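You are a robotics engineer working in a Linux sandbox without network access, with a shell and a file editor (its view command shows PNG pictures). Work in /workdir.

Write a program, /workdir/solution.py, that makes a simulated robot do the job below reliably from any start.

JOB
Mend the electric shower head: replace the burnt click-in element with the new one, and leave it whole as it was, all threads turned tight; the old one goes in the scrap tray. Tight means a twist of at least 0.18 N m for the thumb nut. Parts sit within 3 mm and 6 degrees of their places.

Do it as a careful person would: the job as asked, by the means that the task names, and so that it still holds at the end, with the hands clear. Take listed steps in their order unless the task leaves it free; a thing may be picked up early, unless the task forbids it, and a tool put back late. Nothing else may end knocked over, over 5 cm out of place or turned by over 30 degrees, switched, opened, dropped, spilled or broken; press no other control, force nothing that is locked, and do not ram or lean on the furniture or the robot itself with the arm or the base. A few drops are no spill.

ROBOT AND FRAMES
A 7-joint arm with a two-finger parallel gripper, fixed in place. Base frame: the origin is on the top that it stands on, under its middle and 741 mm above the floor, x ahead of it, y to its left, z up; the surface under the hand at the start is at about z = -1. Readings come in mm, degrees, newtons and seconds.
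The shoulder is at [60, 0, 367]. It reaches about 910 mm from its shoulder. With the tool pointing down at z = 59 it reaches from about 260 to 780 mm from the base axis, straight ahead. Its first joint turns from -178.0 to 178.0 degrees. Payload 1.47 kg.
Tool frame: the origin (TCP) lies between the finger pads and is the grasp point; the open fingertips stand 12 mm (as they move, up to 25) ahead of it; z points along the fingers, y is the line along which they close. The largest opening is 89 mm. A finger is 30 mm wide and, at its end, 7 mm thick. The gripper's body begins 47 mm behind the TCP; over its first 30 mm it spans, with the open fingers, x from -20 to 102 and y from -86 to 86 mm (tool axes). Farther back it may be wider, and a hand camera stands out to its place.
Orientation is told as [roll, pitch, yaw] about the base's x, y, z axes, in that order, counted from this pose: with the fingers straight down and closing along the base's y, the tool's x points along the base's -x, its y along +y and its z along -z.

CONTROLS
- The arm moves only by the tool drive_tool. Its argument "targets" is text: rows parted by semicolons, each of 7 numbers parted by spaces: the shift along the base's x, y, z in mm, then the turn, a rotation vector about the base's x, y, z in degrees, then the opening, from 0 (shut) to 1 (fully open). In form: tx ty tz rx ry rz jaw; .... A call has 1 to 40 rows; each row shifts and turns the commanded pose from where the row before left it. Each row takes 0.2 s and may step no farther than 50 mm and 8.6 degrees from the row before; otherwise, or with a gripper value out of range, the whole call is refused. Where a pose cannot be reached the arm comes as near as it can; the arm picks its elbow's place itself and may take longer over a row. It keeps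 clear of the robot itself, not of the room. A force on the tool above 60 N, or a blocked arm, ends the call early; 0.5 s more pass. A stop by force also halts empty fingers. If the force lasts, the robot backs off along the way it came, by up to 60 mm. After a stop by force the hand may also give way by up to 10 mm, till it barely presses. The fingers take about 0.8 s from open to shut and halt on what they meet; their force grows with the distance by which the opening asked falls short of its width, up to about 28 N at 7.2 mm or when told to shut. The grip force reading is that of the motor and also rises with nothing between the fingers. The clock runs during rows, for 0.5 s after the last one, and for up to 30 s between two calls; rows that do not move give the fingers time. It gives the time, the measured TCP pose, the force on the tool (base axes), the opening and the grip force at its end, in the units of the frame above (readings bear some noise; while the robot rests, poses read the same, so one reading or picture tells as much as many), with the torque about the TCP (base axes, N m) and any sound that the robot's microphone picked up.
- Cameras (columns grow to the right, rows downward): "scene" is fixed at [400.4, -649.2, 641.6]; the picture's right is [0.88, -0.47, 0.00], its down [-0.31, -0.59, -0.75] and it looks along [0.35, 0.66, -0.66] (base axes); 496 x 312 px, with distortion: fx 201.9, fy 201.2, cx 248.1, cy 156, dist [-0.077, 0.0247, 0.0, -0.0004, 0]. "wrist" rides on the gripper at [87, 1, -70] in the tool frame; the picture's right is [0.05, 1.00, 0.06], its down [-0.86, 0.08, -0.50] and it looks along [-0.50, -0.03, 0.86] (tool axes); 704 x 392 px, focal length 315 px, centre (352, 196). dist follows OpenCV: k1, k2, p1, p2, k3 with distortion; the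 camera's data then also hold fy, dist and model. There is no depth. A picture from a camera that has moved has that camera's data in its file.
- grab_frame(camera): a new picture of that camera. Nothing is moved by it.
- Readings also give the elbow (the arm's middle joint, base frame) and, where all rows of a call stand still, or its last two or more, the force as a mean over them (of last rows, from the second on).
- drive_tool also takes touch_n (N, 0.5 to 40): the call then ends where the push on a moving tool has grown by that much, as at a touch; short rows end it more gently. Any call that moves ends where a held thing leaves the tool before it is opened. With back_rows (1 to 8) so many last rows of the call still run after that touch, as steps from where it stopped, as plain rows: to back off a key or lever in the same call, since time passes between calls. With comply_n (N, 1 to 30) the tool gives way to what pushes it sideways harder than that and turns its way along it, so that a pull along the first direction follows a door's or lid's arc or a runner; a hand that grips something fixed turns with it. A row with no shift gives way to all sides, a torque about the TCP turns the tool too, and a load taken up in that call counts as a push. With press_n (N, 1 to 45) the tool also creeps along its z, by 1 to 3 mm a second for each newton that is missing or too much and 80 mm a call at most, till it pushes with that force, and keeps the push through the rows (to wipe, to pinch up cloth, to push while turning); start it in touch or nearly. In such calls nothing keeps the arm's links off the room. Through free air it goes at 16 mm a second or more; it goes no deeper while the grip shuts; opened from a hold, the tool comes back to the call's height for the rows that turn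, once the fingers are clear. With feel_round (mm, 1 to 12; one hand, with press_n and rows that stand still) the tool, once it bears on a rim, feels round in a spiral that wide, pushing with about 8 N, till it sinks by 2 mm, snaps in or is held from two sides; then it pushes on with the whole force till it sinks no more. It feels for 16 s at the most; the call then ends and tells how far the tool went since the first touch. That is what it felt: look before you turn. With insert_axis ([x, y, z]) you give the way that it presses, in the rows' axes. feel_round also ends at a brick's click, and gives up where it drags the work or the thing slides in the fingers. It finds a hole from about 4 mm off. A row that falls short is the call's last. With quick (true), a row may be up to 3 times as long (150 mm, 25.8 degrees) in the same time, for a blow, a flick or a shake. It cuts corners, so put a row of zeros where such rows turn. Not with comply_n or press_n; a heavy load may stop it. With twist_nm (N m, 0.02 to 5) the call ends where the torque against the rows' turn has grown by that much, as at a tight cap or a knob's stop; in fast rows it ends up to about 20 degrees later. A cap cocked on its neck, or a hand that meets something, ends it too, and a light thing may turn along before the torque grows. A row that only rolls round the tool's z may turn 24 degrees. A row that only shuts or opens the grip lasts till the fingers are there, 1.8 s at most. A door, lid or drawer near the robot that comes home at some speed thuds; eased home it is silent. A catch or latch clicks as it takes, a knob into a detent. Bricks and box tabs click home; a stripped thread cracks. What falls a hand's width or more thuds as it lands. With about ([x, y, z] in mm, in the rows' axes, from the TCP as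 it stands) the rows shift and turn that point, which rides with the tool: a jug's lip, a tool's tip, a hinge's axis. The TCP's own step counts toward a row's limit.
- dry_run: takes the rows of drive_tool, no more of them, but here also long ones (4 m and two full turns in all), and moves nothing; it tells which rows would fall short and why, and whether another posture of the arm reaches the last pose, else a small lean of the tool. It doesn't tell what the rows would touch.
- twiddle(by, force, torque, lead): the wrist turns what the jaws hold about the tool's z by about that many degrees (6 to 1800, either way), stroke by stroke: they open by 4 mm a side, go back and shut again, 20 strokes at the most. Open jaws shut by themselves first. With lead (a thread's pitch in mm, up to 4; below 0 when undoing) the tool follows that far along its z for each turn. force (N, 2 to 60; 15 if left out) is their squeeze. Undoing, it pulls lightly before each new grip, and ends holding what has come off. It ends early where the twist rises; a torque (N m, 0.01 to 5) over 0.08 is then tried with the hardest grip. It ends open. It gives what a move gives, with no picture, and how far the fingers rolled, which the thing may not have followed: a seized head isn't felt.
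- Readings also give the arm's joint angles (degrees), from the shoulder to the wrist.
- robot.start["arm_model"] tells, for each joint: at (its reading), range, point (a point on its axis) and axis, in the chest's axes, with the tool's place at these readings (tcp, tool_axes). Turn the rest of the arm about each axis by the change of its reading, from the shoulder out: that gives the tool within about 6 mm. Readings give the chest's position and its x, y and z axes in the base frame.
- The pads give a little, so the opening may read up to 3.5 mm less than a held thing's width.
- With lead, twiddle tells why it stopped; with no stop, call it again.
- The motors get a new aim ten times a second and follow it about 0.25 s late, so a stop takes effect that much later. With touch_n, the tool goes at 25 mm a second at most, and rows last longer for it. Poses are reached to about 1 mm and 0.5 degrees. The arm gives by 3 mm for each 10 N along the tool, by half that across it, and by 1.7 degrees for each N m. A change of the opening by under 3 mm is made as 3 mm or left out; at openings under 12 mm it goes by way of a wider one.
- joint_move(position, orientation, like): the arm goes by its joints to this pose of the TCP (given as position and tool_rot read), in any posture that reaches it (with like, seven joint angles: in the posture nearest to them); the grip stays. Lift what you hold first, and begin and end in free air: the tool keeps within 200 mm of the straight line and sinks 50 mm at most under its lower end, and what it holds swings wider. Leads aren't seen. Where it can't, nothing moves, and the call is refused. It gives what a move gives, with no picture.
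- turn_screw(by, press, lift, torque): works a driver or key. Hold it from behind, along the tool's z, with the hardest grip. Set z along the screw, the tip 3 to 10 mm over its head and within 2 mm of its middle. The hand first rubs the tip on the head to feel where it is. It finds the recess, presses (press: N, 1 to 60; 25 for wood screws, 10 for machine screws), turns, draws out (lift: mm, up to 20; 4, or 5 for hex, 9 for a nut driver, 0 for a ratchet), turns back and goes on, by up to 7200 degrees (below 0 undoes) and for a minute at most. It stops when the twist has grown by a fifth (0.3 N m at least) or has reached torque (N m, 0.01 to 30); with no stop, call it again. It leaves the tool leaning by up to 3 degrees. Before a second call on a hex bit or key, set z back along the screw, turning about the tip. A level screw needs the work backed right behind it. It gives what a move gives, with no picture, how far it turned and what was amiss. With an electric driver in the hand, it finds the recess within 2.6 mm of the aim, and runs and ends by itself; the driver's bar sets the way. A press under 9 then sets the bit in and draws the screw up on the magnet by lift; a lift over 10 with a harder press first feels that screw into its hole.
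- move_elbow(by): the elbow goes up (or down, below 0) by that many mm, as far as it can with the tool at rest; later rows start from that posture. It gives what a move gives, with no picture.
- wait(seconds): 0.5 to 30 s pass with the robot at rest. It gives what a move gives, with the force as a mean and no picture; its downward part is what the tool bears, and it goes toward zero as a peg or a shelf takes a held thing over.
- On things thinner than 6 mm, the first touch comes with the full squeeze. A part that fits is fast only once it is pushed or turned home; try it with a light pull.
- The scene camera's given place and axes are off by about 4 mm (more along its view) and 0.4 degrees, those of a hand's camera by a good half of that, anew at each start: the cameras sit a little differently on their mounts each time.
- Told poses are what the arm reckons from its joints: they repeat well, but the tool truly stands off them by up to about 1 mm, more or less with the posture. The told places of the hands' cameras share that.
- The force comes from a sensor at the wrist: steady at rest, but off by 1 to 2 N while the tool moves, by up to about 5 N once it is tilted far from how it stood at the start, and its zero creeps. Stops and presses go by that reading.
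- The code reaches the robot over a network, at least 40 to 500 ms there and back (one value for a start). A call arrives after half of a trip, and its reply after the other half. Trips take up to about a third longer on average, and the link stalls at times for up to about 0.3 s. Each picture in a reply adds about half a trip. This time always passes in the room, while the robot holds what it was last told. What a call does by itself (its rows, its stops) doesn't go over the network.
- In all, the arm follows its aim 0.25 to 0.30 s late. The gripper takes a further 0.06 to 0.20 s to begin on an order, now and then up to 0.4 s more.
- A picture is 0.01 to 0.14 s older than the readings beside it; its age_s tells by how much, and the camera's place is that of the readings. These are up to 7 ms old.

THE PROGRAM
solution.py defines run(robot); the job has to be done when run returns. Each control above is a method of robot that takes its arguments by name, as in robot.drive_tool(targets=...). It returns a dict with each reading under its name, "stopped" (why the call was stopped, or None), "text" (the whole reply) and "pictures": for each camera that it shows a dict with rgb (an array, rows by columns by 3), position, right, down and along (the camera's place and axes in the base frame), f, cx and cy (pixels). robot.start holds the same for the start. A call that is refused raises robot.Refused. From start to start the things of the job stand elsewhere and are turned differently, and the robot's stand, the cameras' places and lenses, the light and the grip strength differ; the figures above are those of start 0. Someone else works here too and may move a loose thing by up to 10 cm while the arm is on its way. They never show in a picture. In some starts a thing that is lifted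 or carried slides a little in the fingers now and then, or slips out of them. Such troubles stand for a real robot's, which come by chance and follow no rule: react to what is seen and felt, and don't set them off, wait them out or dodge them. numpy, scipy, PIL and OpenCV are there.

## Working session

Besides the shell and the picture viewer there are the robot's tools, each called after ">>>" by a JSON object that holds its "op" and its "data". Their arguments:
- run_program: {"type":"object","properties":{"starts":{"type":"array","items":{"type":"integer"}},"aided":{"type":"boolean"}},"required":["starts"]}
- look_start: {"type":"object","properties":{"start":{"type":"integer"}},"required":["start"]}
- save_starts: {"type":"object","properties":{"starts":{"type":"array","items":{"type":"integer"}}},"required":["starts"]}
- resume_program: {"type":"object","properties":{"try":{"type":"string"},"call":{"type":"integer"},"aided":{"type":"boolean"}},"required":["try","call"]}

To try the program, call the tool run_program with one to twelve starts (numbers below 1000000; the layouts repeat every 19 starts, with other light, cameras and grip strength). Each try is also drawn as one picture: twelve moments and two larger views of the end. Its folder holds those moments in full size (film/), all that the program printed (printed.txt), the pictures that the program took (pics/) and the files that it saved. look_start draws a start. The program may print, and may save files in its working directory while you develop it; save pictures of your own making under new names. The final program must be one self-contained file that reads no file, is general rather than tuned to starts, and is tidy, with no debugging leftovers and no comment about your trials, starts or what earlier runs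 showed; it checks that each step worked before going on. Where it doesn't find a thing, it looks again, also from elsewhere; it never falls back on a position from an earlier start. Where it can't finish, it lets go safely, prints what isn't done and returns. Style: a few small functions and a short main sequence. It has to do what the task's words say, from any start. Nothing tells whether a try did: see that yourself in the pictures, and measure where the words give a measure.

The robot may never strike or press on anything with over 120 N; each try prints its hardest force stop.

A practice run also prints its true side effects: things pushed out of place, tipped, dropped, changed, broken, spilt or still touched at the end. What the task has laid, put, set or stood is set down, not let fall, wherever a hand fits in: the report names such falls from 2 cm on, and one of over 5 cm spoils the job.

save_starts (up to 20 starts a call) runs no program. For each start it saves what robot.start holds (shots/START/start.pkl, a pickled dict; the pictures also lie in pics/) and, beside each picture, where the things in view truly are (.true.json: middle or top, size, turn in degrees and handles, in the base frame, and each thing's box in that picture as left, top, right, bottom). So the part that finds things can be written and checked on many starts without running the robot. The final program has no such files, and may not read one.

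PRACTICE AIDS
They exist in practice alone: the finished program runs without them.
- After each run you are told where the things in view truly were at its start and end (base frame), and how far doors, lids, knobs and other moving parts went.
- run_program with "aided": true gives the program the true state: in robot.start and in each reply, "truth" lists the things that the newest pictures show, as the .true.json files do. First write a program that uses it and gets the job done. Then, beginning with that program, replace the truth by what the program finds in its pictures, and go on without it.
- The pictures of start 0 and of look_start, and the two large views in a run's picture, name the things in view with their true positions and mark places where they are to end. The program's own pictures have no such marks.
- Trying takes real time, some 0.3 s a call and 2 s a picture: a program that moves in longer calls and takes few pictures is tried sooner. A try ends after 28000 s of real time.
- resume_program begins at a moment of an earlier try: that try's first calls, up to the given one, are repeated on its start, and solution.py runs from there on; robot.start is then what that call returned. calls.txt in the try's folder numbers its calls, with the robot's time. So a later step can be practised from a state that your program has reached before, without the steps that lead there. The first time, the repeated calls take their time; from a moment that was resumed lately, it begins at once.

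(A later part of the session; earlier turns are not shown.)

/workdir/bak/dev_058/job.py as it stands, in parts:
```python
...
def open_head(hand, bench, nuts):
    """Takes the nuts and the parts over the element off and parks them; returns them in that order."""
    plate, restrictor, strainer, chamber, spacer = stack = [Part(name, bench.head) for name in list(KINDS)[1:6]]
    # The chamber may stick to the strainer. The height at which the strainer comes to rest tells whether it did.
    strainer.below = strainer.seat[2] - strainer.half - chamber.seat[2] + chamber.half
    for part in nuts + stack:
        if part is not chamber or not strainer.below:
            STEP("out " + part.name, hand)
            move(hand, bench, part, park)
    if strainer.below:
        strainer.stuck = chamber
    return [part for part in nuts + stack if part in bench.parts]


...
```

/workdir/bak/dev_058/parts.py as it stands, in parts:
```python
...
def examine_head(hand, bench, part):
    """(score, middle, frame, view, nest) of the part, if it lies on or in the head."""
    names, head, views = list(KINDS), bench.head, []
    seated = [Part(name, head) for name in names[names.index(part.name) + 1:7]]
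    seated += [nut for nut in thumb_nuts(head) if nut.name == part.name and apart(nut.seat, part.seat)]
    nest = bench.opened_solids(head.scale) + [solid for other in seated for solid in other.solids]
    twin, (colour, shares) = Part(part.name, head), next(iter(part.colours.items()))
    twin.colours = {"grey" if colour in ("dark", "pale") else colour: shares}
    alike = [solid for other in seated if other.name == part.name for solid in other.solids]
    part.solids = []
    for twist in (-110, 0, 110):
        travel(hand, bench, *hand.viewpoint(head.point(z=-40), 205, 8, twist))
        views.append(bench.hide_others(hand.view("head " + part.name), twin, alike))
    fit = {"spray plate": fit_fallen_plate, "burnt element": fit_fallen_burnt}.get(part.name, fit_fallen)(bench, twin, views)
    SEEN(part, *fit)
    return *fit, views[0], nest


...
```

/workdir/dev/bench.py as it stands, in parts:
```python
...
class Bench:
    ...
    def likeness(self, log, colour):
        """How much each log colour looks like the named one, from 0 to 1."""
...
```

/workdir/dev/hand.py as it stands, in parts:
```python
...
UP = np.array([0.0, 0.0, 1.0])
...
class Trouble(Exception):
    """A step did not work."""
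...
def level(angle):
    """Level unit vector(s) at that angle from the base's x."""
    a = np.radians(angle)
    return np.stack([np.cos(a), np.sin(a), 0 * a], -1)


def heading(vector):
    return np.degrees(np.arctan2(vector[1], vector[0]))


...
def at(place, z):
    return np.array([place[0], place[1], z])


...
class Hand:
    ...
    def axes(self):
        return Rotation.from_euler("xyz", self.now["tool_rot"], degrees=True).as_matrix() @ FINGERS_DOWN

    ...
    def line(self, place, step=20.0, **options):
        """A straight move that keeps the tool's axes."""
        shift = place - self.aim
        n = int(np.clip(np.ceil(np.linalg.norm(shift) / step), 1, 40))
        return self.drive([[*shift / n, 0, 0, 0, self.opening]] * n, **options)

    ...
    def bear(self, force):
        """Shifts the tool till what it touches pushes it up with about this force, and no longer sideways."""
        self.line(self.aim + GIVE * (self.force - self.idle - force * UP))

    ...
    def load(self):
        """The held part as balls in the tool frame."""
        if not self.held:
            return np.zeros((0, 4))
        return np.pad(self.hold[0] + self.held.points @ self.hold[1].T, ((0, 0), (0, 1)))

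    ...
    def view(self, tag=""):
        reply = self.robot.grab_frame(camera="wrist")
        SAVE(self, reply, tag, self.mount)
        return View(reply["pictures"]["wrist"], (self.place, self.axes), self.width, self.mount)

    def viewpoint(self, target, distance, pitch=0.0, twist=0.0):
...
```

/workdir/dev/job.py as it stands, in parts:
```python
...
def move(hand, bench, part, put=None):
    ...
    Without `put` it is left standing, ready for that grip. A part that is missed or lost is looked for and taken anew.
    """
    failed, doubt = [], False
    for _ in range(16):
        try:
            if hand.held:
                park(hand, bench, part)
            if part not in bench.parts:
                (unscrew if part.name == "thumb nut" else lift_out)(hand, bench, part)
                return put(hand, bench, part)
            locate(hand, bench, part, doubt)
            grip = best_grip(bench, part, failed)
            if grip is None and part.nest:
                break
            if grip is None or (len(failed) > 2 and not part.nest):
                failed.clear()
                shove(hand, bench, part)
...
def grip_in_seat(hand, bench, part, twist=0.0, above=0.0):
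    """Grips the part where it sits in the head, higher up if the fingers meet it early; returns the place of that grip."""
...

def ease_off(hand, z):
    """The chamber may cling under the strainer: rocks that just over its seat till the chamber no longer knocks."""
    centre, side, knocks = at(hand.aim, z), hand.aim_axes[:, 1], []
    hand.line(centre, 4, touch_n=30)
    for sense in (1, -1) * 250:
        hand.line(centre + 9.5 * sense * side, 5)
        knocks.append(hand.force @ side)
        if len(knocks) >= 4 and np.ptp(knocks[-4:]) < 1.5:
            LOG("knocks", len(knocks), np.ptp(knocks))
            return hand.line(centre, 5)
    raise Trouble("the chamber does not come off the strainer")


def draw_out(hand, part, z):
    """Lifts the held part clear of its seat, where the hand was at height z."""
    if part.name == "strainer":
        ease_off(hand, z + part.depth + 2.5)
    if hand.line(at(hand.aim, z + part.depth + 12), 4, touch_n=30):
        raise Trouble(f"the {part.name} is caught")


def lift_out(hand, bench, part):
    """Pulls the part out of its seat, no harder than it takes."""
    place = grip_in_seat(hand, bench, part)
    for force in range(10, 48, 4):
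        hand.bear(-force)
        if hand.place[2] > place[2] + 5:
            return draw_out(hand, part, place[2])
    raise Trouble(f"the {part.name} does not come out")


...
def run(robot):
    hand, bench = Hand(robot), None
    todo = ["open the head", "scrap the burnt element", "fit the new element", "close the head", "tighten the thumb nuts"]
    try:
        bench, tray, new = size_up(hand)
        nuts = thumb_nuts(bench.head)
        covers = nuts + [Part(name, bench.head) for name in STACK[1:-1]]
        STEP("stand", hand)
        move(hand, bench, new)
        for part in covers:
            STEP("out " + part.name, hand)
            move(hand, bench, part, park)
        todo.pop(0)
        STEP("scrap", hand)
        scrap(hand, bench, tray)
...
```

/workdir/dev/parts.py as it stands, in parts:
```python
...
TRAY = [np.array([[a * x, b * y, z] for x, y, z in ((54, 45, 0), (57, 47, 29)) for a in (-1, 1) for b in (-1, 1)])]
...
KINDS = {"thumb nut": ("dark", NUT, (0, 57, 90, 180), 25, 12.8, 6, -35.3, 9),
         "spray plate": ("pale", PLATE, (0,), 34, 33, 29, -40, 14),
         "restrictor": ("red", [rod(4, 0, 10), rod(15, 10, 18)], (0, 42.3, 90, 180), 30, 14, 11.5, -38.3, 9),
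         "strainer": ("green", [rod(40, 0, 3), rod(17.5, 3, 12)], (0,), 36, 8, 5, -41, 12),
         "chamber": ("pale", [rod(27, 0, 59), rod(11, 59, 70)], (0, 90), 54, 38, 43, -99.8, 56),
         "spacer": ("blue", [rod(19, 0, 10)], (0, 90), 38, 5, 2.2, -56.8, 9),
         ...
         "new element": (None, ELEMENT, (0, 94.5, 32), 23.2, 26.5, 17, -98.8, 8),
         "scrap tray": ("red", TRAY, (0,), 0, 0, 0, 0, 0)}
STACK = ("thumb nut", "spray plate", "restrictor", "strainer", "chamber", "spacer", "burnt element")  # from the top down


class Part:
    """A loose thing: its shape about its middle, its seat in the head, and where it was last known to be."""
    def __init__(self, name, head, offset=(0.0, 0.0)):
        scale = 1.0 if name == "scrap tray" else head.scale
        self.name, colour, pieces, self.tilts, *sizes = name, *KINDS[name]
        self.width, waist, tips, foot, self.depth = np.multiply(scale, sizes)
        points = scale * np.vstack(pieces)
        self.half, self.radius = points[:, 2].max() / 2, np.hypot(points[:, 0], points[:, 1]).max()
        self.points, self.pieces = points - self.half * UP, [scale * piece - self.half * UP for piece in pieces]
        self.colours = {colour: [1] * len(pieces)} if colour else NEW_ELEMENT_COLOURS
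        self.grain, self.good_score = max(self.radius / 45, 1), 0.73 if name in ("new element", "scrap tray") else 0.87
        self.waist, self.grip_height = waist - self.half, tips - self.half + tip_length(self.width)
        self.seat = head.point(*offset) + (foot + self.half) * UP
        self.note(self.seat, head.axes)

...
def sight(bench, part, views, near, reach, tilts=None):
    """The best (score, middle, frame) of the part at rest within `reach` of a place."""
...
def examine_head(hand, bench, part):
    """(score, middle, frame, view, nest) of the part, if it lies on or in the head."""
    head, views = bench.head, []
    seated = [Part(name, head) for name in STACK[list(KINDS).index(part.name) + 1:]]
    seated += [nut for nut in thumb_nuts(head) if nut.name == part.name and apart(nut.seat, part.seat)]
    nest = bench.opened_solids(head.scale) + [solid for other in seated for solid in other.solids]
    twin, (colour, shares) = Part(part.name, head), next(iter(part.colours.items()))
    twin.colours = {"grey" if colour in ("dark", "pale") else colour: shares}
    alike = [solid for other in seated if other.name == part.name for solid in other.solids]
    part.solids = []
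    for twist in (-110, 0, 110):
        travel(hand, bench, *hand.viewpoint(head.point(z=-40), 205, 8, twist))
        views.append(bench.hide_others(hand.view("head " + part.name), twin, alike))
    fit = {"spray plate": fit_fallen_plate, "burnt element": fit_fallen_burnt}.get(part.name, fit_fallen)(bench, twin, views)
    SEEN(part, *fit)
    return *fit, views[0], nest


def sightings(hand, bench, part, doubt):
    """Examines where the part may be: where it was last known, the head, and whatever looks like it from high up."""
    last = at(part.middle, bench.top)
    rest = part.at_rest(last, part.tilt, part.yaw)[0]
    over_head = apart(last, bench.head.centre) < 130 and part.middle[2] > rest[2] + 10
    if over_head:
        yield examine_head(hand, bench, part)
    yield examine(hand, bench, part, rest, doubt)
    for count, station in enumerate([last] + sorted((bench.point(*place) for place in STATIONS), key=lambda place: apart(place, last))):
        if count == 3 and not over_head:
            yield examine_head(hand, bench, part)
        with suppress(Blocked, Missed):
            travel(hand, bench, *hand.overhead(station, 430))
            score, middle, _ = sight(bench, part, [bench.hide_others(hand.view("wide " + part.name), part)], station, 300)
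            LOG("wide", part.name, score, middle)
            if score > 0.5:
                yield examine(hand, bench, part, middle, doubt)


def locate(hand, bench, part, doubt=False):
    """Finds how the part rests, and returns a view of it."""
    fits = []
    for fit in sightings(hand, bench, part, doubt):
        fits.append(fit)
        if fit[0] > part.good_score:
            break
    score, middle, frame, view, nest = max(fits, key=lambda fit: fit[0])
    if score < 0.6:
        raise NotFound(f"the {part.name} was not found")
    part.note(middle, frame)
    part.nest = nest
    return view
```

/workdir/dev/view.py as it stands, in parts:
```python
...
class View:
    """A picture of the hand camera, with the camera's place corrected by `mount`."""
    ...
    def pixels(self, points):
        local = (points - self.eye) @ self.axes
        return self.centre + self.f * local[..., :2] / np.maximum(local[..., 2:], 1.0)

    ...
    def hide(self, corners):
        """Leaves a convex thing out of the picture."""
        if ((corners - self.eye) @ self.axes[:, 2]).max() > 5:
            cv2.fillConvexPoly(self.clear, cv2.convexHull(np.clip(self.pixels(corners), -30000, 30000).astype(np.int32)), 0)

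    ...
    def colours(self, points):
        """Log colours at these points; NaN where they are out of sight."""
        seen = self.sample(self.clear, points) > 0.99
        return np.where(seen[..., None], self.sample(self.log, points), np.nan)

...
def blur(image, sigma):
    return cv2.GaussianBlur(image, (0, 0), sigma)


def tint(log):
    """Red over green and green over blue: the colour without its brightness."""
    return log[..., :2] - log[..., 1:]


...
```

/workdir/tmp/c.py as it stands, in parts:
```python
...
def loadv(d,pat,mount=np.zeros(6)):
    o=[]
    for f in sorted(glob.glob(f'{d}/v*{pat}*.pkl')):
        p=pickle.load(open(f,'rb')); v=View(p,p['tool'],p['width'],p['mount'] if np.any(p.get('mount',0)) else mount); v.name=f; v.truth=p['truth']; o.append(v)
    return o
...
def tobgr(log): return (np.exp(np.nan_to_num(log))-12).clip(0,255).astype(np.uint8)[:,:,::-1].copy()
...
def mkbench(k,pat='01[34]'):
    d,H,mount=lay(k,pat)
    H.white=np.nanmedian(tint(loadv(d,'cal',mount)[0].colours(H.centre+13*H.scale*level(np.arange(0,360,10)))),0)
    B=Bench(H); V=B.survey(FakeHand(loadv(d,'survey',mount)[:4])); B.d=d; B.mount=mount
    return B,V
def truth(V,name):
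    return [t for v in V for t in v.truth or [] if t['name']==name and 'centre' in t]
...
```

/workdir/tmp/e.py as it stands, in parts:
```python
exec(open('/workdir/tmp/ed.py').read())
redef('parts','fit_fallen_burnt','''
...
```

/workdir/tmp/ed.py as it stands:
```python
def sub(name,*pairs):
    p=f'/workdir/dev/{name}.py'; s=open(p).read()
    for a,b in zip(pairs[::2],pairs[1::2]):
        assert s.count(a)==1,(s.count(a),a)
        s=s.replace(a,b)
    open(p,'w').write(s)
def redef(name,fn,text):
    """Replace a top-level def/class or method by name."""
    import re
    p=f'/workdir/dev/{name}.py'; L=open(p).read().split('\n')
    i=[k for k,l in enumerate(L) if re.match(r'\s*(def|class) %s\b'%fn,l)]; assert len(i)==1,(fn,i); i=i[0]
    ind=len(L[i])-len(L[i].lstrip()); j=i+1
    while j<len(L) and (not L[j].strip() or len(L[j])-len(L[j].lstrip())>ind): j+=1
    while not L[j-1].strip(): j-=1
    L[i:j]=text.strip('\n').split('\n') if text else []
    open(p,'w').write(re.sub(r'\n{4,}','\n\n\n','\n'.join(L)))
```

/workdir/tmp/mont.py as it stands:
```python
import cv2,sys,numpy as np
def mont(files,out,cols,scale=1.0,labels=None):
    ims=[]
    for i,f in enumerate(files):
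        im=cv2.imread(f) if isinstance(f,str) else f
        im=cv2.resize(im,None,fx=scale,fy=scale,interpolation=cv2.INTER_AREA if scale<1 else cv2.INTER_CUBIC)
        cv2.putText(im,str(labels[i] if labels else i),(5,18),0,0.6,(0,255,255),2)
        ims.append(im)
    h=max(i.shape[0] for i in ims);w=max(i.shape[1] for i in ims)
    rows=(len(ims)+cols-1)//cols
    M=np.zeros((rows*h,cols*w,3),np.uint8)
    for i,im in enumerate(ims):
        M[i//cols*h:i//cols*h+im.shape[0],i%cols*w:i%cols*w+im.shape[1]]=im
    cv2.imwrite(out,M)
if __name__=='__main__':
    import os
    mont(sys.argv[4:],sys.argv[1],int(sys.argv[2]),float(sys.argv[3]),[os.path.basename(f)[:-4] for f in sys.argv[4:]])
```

```bash
cd /workdir && grep -v "^  m t" runs/059_start168/log.txt | cut -c1-150 | head -70; grep -c . runs/059_start168/log.txt
```

```text
spot_head 66.99
spot_head 68.45
fit_head [540.5    1.91 140.84 109.38   1.09  -0.15   2.97  -2.16   0.05   0.35  -0.22] [78, 73, 73, 71, 76, 75] 0.18
HEAD [540.5    1.91 140.2 ] -10.618626967294858 1.094670791285964
rough 0.77 [343.1   87.04  11.93]
fits {0: 0.893}
SEEN 14 scrap tray 0.89 [343.1   85.04  11.93] tilt 0 way 0 from last 2.0 err [ 1.1  -0.96  0.93] yaw -93.0 tilt 0
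rough 0.49 [189.18 -24.01  22.49]
fits {0: 0.177, 94: 0.196, 32: 0.219}
SEEN 17 new element 0.22 [196.43 -24.26  22.49] tilt 32 way -40 from last 32.9 err [-492.57  -83.26   11.49] yaw -136.0 tilt 94
wide new element 0.49 [170.18 -23.76  22.49]
wide new element 0.51 [166.58 -28.1   22.49]
rough 0.42 [191.08 -32.85  22.49]
SEEN 20 new element 0.42 [191.08 -32.85  22.49] tilt 32 way -14 from last 33.0 err [-497.92  -91.85   11.49] yaw -136.0 tilt 94
wide new element 0.81 [166.52 -11.    22.49]
rough 0.5 [187.77 -25.25  22.49]
fits {0: 0.173, 94: 0.185, 32: 0.208}
SEEN 24 new element 0.21 [196.27 -24.75  22.49] tilt 32 way -40 from last 33.0 err [-492.73  -83.75   11.49] yaw -136.0 tilt 94
SEEN 27 new element 0.08 [655.    63.41  55.52] tilt 62 way 1 from last 494.5 err [-34.     4.41  44.52] yaw -136.0 tilt 94
wide new element 0.07 [312.08 375.24  11.55]
wide new element 0.14 [198.72 321.87  11.55]
wide new element 0.48 [656.34  37.06  22.49]
wide new element 0.67 [687.54  60.14  11.55]
rough 0.68 [690.04  59.14  11.55]
fits {0: 0.345, 94: 0.721, 32: 0.414}
SEEN 33 new element 0.72 [688.54  57.39  11.55] tilt 94 way -137 from last 526.9 err [-0.46 -1.61  0.55] yaw -136.0 tilt 94
wide new element 0.06 [804.77 -16.54  22.49]
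wide new element 0.64 [688.14  55.9   11.55]
rough 0.62 [689.89  59.4   11.55]
fits {0: 0.346, 94: 0.713, 32: 0.416}
SEEN 37 new element 0.71 [687.89  57.15  11.55] tilt 94 way -137 from last 526.2 err [-1.11 -1.85  0.55] yaw -136.0 tilt 94
wide new element 0.65 [690.89  60.24  11.55]
rough 0.64 [689.89  58.99  11.55]
fits {0: 0.351, 94: 0.722, 32: 0.42}
SEEN 40 new element 0.72 [687.89  57.24  11.55] tilt 94 way -137 from last 526.2 err [-1.11 -1.76  0.55] yaw -136.0 tilt 94
wide new element 0.48 [689.56  58.35  11.55]
wide new element 0.49 [688.7   61.2   11.55]
STEP stand 267.4
rough 0.63 [690.14  58.99  11.55]
fits {0: 0.349, 94: 0.717, 32: 0.42}
SEEN 44 new element 0.72 [687.64  57.24  11.55] tilt 94 way -137 from last 0.2 err [-1.36 -1.76  0.55] yaw -136.0 tilt 94
wide new element 0.62 [690.89  60.49  11.55]
rough 0.65 [689.89  59.49  11.55]
fits {0: 0.35, 94: 0.714, 32: 0.419}
SEEN 47 new element 0.71 [687.89  57.24  11.55] tilt 94 way -137 from last 0.0 err [-1.11 -1.76  0.55] yaw -136.0 tilt 94
wide new element 0.04 [804.27 -17.04  22.49]
wide new element 0.62 [690.89  59.74  11.55]
rough 0.65 [689.89  58.99  11.55]
fits {0: 0.351, 94: 0.717, 32: 0.42}
SEEN 51 new element 0.72 [688.14  57.24  11.55] tilt 94 way -137 from last 0.2 err [-0.86 -1.76  0.55] yaw -136.0 tilt 94
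SEEN 54 new element 0.08 [660.5   61.91  53.52] tilt 58 way 12 from last 27.8 err [-28.5    2.91  42.52] yaw -136.0 tilt 94
wide new element 0.67 [688.79  58.89  11.55]
rough 0.63 [690.29  59.39  11.55]
fits {0: 0.341, 94: 0.711, 32: 0.412}
SEEN 57 new element 0.71 [687.79  57.64  11.55] tilt 94 way -137 from last 0.4 err [-1.21 -1.36  0.55] yaw -136.0 tilt 94
wide new element 0.09 [197.47 321.87  11.55]
wide new element 0.47 [689.45  60.2   11.55]
wide new element 0.47 [688.06  58.6   11.55]
wide new element 0.64 [688.14  55.9   11.55]
rough 0.64 [689.89  59.4   11.55]
fits {0: 0.353, 94: 0.725, 32: 0.422}
SEEN 63 new element 0.72 [687.89  57.65  11.55] tilt 94 way -137 from last 0.4 err [-1.11 -1.35  0.55] yaw -136.0 tilt 94
wide new element 0.77 [166.52 -11.25  22.49]
rough 0.47 [188.77 -25.    22.49]
fits {0: 0.184, 94: 0.202, 32: 0.225}
SEEN 67 new element 0.23 [196.52 -25.    22.49] tilt 32 way -40 from last 498.2 err [-492.48  -84.     11.49] yaw -136.0 tilt 94
wide new element 0.46 [658.84  47.81  11.55]
wide new element 0.5 [167.83 -28.1   22.49]
rough 0.42 [191.08 -33.35  22.49]
SEEN 70 new element 0.42 [191.08 -33.35  22.49] tilt 32 way -8 from last 505.0 err [-497.92  -92.35   11.49] yaw -136.0 tilt 94
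403
```

```bash
cd /workdir && grep -v "^  m t" runs/059_start168/log.txt | cut -c1-150 | awk '/SHOT.*parked/{n++} n>=2' | grep -v "^wide" | head -14; ls runs/059_start168/ | grep -n parked; cat > tmp/t82.py <<'E'
exec(open('/workdir/tmp/c.py').read())
B,V=mkbench(168,'059'); print(B.wood,B.head.white)
ims=[]
for n in sys.argv[1:]:
    v=loadv(B.d,n+'_',B.mount)[0]; t=truth([v],'new element'); c=np.array(t[0]['centre']) if t and n!='021' else np.array([166,-11,22.]); u,w=v.pixels(c).astype(int)
    im=tobgr(v.log); sl=np.s_[max(w-60,0):max(w-60,0)+120,max(u-70,0):max(u-70,0)+140]
    lk=B.likeness(v.log[sl],'orange'); lp=B.likeness(v.log[sl],'pale')
    red=(tint(blur(v.log,1))-B.head.white)[sl][...,0]-B.wood[0]
    g=lambda a: cv2.cvtColor((a.clip(0,1)*255).astype(np.uint8),cv2.COLOR_GRAY2BGR)
    ims.append(cv2.resize(np.vstack([im[sl],g(lk),g(lp),g(red*2+.5)]),(210,720)))
cv2.imwrite('/workdir/tmp/a.png',np.hstack(ims))
E
python tmp/t82.py 021 032 033
```

```text
SHOT 104 parked new element true-thought [ 4.91  6.45 -0.65] yaw -120.0 tilt 95
rough 0.6 [ 546.84 -318.7    11.55]
fits {0: 0.264, 94: 0.692, 32: 0.366}
SEEN 106 new element 0.69 [ 546.09 -317.45   11.55] tilt 94 way 150 from last 8.6 err [0.09 0.55 0.55] yaw -120.0 tilt 95
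rough 0.63 [ 546.84 -317.95   11.55]
fits {0: 0.243, 94: 0.627, 32: 0.343}
SEEN 109 new element 0.63 [ 545.09 -318.45   11.55] tilt 94 way 150 from last 7.2 err [-0.91 -0.45  0.55] yaw -120.0 tilt 95
rough 0.64 [ 546.39 -318.1    11.55]
fits {0: 0.248, 94: 0.633, 32: 0.349}
SEEN 112 new element 0.63 [ 545.64 -318.1    11.55] tilt 94 way 150 from last 7.8 err [-0.36 -0.1   0.55] yaw -120.0 tilt 95
rough 0.63 [ 546.54 -318.36   11.55]
fits {0: 0.246, 94: 0.636, 32: 0.344}
SEEN 115 new element 0.64 [ 545.79 -318.36   11.55] tilt 94 way 150 from last 7.7 err [-0.21 -0.36  0.55] yaw -120.0 tilt 95
SEEN 118 new element 0.00 [633.    79.91  80.52] tilt 3 way 110 from last 414.7 err [ 87.   397.91  69.52] yaw -120.0 tilt 95
81:v073_parked_new_element.pkl
112:v104_parked_new_element.pkl
146:v138_parked_new_element.pkl
[0.45 0.35] [0.08 0.06]
```

View /workdir/tmp/a.png

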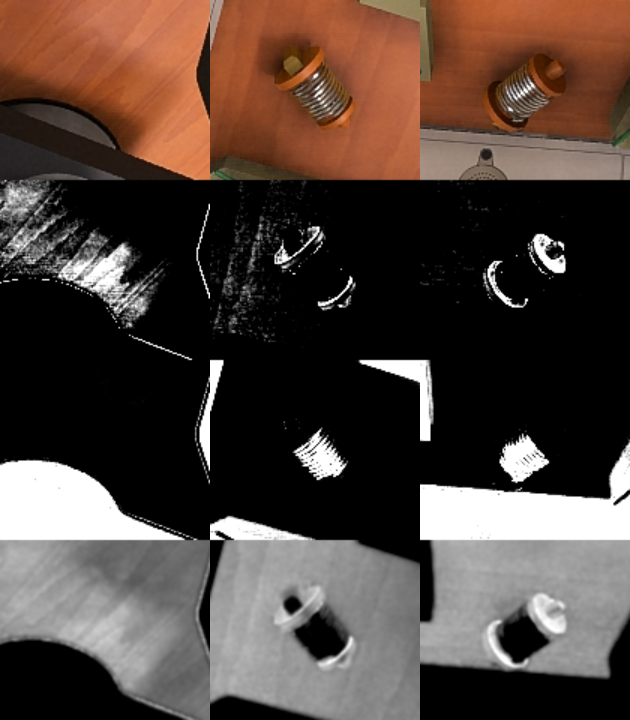

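```bash
cd /workdir && grep -v "^  m t" runs/059_start168/log.txt | cut -c1-150 | awk '/SHOT.*parked/{n++} n>=3' | grep -v "^wide" | head -14
```

```text
SHOT 138 parked new element true-thought [-0.12  0.57 -0.54] yaw -140.0 tilt 0
rough 0.51 [ 416.37 -168.07   24.79]
fits {0: 0.579, 94: 0.454, 32: 0.538}
SEEN 140 new element 0.58 [ 415.87 -169.82   24.79] tilt 0 way 0 from last 1.8 err [-1.13 -1.82  0.79] yaw -140.0 tilt 0
SEEN 146 new element 0.00 [640.5   80.41  74.52] tilt 7 way 173 from last 334.5 err [223.5  248.41  50.52] yaw -140.0 tilt 0
rough 0.49 [ 416.89 -168.1    24.79]
fits {0: 0.581, 94: 0.462, 32: 0.548}
SEEN 150 new element 0.58 [ 416.14 -169.35   24.79] tilt 0 way 0 from last 1.3 err [-0.86 -1.35  0.79] yaw -140.0 tilt 0
rough 0.45 [190.33 -33.1   22.49]
fits {0: 0.207, 94: 0.192, 32: 0.216}
SEEN 154 new element 0.22 [188.58 -29.6   22.49] tilt 32 way -31 from last 267.5 err [-228.42  138.4    -1.51] yaw -140.0 tilt 0
rough 0.5 [189.02 -25.5   22.49]
fits {0: 0.176, 94: 0.193, 32: 0.21}
SEEN 158 new element 0.21 [198.77 -24.25  22.49] tilt 32 way -49 from last 261.7 err [-218.23  143.75   -1.51] yaw -140.0 tilt 0
```

```bash
cd /workdir && cat > tmp/t83.py <<'E'
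# collect crops: standing new element views w/ truth
exec(open('/workdir/tmp/c.py').read())
LOG=lambda *a: None
rows=[]
for run in ('039','040','041','045','053','054','059'):
  for d in sorted(glob.glob(f'/workdir/runs/{run}_start*')):
    k=int(d.split('start')[1]); B,V=mkbench(k,run); P=Part('new element',B.head); s=B.head.scale
    for v in loadv(d,'look_new',B.mount):
        t=truth([v],'new element')
        if not t or t[0]['tilt']>3: continue
        m=np.array(t[0]['centre'],float); sc,m,f=sight(B,P,[v],m,4,[0])
        top=m+(42*s-P.half)*UP+7.8*s*level(heading(v.eye-m)+np.arange(-120,121,10))
        fl=m+(11*s-P.half)*UP+13*s*level(heading(v.eye-m)+np.arange(-60,61,10))
        bg=at(m,B.top)+55*level(np.arange(0,360,5))
        c=lambda p: np.nanmedian(v.colours(p),0)
        g=lambda p: np.r_[tint(c(p))-tint(c(bg)),c(p)[0]-c(bg)[0]]
        rows.append((sc,run,k,B.wood.round(2),g(top),g(fl),np.nanstd(tint(v.colours(bg)),0))); break
for r in sorted(rows,key=lambda r:r[0])[:22]: print('%.2f'%r[0],*r[1:])
print(len(rows),np.percentile([r[0] for r in rows],[10,25,50,75]))
E
python tmp/t83.py
```

```text
0.50 059 168 [0.45 0.35] [ 0.05  0.38 -0.09] [ 0.01  0.19 -0.27] [0.04 0.08]
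0.93 040 37 [0.47 0.35] [0.1  0.04 0.04] [ 0.07 -0.08 -0.15] [0.04 0.07]
0.94 039 22 [0.14 0.67] [0.48 0.08 0.16] [ 0.45 -0.05 -0.08] [0.13 0.09]
0.94 040 107 [0.47 0.29] [0.09 0.35 0.03] [ 0.05  0.18 -0.37] [0.04 0.07]
0.94 053 136 [0.31 0.29] [0.24 0.56 0.02] [ 0.26  0.55 -0.29] [0.08 0.17]
0.94 059 166 [0.17 0.65] [ 0.53 -0.05  0.19] [ 0.54 -0.06  0.07] [0.01 0.11]
0.94 054 155 [0.43 0.27] [0.28 0.16 0.01] [ 0.26  0.17 -0.06] [0.07 0.08]
0.95 053 140 [0.43 0.19] [ 0.17  0.47 -0.02] [ 0.14  0.31 -0.25] [0.04 0.04]
0.95 040 102 [0.25 0.32] [ 0.39 -0.11 -0.05] [ 0.36 -0.06 -0.24] [0.03 0.09]
0.96 041 117 [0.33 0.6 ] [ 0.25 -0.07  0.09] [ 0.29 -0.06 -0.14] [0.08 0.12]
0.96 054 146 [0.23 1.24] [ 0.36 -0.65  0.06] [ 0.39 -0.37 -0.31] [0.02 0.37]
0.96 059 159 [0.39 0.71] [ 0.22 -0.13  0.08] [ 0.2  -0.22 -0.14] [0.03 0.14]
0.96 059 162 [0.15 0.62] [ 0.37 -0.13 -0.  ] [ 0.37 -0.15 -0.19] [0.01 0.15]
0.96 054 154 [0.41 0.79] [0.28 0.04 0.04] [ 0.3   0.1  -0.23] [0.05 0.24]
0.96 053 141 [0.35 0.23] [0.29 0.48 0.15] [ 0.26  0.35 -0.01] [0.01 0.04]
0.96 054 153 [0.34 0.22] [0.32 0.12 0.18] [ 0.31  0.06 -0.09] [0.04 0.04]
0.97 045 132 [0.35 0.45] [0.22 0.15 0.2 ] [0.19 0.01 0.04] [0.03 0.07]
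0.97 039 30 [0.36 0.37] [0.18 0.14 0.18] [ 0.15  0.08 -0.14] [0.03 0.08]
0.97 041 114 [0.38 0.74] [ 0.38 -0.3   0.28] [ 0.32 -0.45  0.07] [0.02 0.16]
0.97 041 110 [0.26 0.71] [ 0.5  -0.13  0.21] [ 0.42 -0.39  0.02] [0.02 0.09]
0.97 040 108 [0.21 1.09] [ 0.39 -0.94 -0.01] [ 0.4  -0.93 -0.41] [0.02 0.28]
0.97 059 167 [0.37 0.79] [ 0.21 -0.36 -0.14] [ 0.13 -0.55 -0.28] [0.03 0.18]
79 [0.95 0.97 0.97 0.98]
```

```bash
cd /workdir && grep -h "SEEN.*scrap tray" runs/05[349]_start*/log.txt | awk '{print $5}' | sort -n | head -20 | tr '\n' ' '; grep "SEEN.*scrap tray" runs/059_start158/log.txt | cut -c1-120; cat > tmp/t82.py <<'E'
exec(open('/workdir/tmp/c.py').read())
B,V=mkbench(158,'059'); print(B.wood,B.head.white)
ims=[]
for n in sys.argv[1:]:
    v=loadv(B.d,n+'_',B.mount)[0]
    g=lambda a: cv2.cvtColor((a.clip(0,1)*255).astype(np.uint8),cv2.COLOR_GRAY2BGR)
    ims.append(cv2.resize(np.vstack([tobgr(v.log),g(B.likeness(v.log,'red')*v.clear+.3*(1-v.clear))]),(352,392)))
cv2.imwrite('/workdir/tmp/a.png',np.hstack(ims))
E
python tmp/t82.py 013 041 042
```

```text
0.65 0.69 0.69 0.71 0.78 0.79 0.82 0.82 0.83 0.83 0.85 0.85 0.86 0.86 0.87 0.88 0.88 0.89 0.89 0.90 SEEN 14 scrap tray 0.91 [351.81  72.47  11.52] tilt 0 way 0 from last 1.0 err [-0.19  0.47  0.52] yaw -130.0 tilt 0
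SEEN 33 scrap tray 0.71 [352.43  73.47  11.52] tilt 0 way 0 from last 1.2 err [0.43 1.47 0.52] yaw -130.0 tilt 0
SEEN 36 scrap tray 0.65 [353.04  73.47  11.52] tilt 0 way 0 from last 1.6 err [1.04 1.47 0.52] yaw -130.0 tilt 0
SEEN 39 scrap tray 0.69 [352.76  73.3   11.52] tilt 0 way 0 from last 1.3 err [0.76 1.3  0.52] yaw -130.0 tilt 0
SEEN 42 scrap tray 0.69 [352.69  73.6   11.52] tilt 0 way 0 from last 1.4 err [0.69 1.6  0.52] yaw -130.0 tilt 0
SEEN 45 scrap tray 0.82 [354.99  46.85  45.15] tilt 27 way 147 from last 25.8 err [  2.99 -25.15  34.15] yaw -130.0 tilt
[0.44 0.28] [0.02 0.16]
```

View /workdir/tmp/a.png

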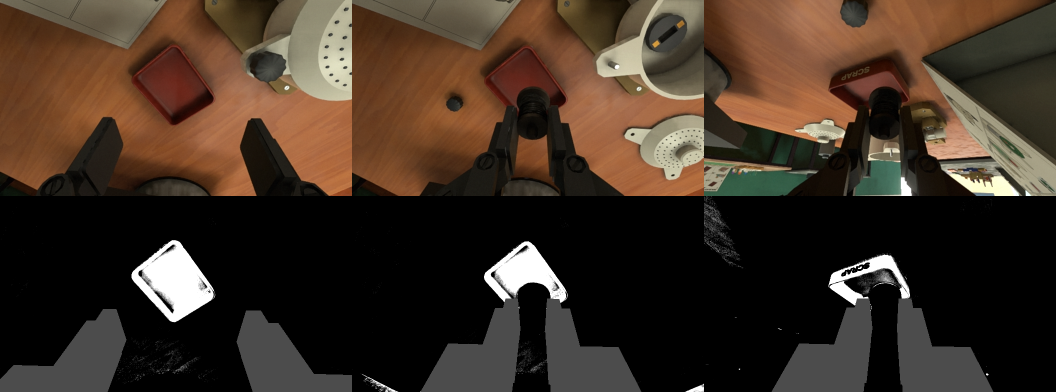

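```bash
cd /workdir && cp -r dev bak/dev_059 && cp bak/dev_058/{hand,parts,plan,job}.py dev/ && python - <<'E'
exec(open('/workdir/tmp/ed.py').read())
redef('job','ease_off','''def ease_off(hand, strainer, z):
    """Rocks the strainer just over its seat at height z, till a chamber that clings to it has slid back and knocks no more.

    One that holds on is pressed fast again, and goes along with the strainer.
    """
    centre, side, knocks = at(hand.aim, z + strainer.depth + 2.5), hand.aim_axes[:, 1], []
    hand.line(centre, 4, touch_n=30)
    for sense in (1, -1) * 40:
        hand.line(centre + 9.5 * sense * side, 5)
        knocks.append(hand.force @ side)
        clings = len(knocks) < 4 or np.ptp(knocks[-4:]) > 1.5
        if not clings:
            break
    LOG("knocks", len(knocks), np.ptp(knocks))
    hand.line(centre, 5)
    strainer.below = clings * strainer.scale * CHAMBER_HEIGHT
    if clings:
        hand.line(at(centre, z - 4), 2, touch_n=8, comply_n=1.5)
''')
redef('job','lift_out','''def draw_out(hand, part, z):
    """Lifts the held part clear of its seat, where the hand was at height z."""
    if part.name == "strainer":
        ease_off(hand, part, z)
    if hand.line(at(hand.aim, z + part.depth + part.below + 12), 4, touch_n=30):
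        raise Trouble(f"the {part.name} is caught")


def lift_out(hand, bench, part):
    """Pulls the part out of its seat, no harder than it takes."""
    place = grip_in_seat(hand, bench, part)
    for force in range(10, 48, 4):
        hand.bear(-force)
        if hand.place[2] > place[2] + 5:
            return draw_out(hand, part, place[2])
    raise Trouble(f"the {part.name} does not come out")
''')
sub('parts','''         "scrap tray": ("red", TRAY, (0,), 0, 0, 0, 0, 0)}
''','''         "scrap tray": ("red", TRAY, (0,), 0, 0, 0, 0, 0)}
STACK = ("thumb nut", "spray plate", "restrictor", "strainer", "chamber", "spacer", "burnt element")  # from the top down
CHAMBER_HEIGHT = 58.8
''','''    names, head, views = list(KINDS), bench.head, []
    seated = [Part(name, head) for name in names[names.index(part.name) + 1:7]]
''','''    head, views = bench.head, []
    seated = [Part(name, head) for name in STACK[list(KINDS).index(part.name) + 1:]]
''','        scale = 1.0 if name == "scrap tray" else head.scale\n','        self.scale = scale = 1.0 if name == "scrap tray" else head.scale\n',
'if count == 3 and not over_head:','if count == 3 and not over_head and part.name != "scrap tray":',
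'if score < 0.6:','if score < 0.69 * part.good_score:')
sub('job','list(KINDS)[1:6]','STACK[1:-1]')
sub('hand','''        return View(reply["pictures"]["wrist"], (self.place, self.axes), self.width, self.mount)
''','''        view = View(reply["pictures"]["wrist"], (self.place, self.axes), self.width, self.mount)
        if self.held:
            view.hide(self.place + self.load()[:, :3] @ self.axes.T)
        return view
''')
E
grep -n "below\|stuck" dev/job.py; sed -n '/^def open_head/,/^def put_back/p' dev/job.py
```

```text
51:        part.below = min(levels, key=lambda z: abs(height - z))
52:        if abs(height - part.below) < 2 or last - height < 1.2:
63:    set_down(hand, bench, part, rests_for(bench, part), (0.0, part.below))
80:            if part.stuck and not part.below:
81:                fallen, part.stuck = part.stuck, None
210:    strainer.below = clings * strainer.scale * CHAMBER_HEIGHT
219:    if hand.line(at(hand.aim, z + part.depth + part.below + 12), 4, touch_n=30):
237:    strainer.below = strainer.seat[2] - strainer.half - chamber.seat[2] + chamber.half
239:        if part is not chamber or not strainer.below:
242:    if strainer.below:
243:        strainer.stuck = chamber
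256:    if not (-2 if part.below else -6.5) < hand.place[2] - place[2] < 3.2:
265:    lower_into(hand, bench, part, place, downward(heading(-axes[:, 0])), max(part.depth, part.below))
352:            hand.rise(hand.held.depth + hand.held.below, 4, touch_n=20)
def open_head(hand, bench, nuts):
    """Takes the nuts and the parts over the element off and parks them; returns them in that order."""
    plate, restrictor, strainer, chamber, spacer = stack = [Part(name, bench.head) for name in STACK[1:-1]]
    # The chamber may stick to the strainer. The height at which the strainer comes to rest tells whether it did.
    strainer.below = strainer.seat[2] - strainer.half - chamber.seat[2] + chamber.half
    for part in nuts + stack:
        if part is not chamber or not strainer.below:
            STEP("out " + part.name, hand)
            move(hand, bench, part, park)
    if strainer.below:
        strainer.stuck = chamber
    return [part for part in nuts + stack if part in bench.parts]


def lower_into(hand, bench, part, place, axes, depth, slack=3.2):
    """Brings the held part to bear at `place`, giving way sideways for the last `depth` mm and feeling round if it sits up."""
    travel(hand, bench, place + (depth + 18) * UP, axes)
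    SHOT(hand, "over", part)
    hand.line(place + (depth + 3) * UP, 3, touch_n=4)
    hand.line(place - 8 * UP, 2, touch_n=4, comply_n=1.5)
    if hand.place[2] > place[2] + slack:
        hand.drive([hand.still()] * 2, press_n=8, feel_round=4)
    LOG("seated", part.name, hand.place[2] - place[2])
    if not (-2 if part.below else -6.5) < hand.place[2] - place[2] < 3.2:
        hand.line(at(hand.aim, place[2] + depth + 18), 5)
        raise Missed(f"the {part.name} does not sit right")


def put_back(hand, bench, part):
```

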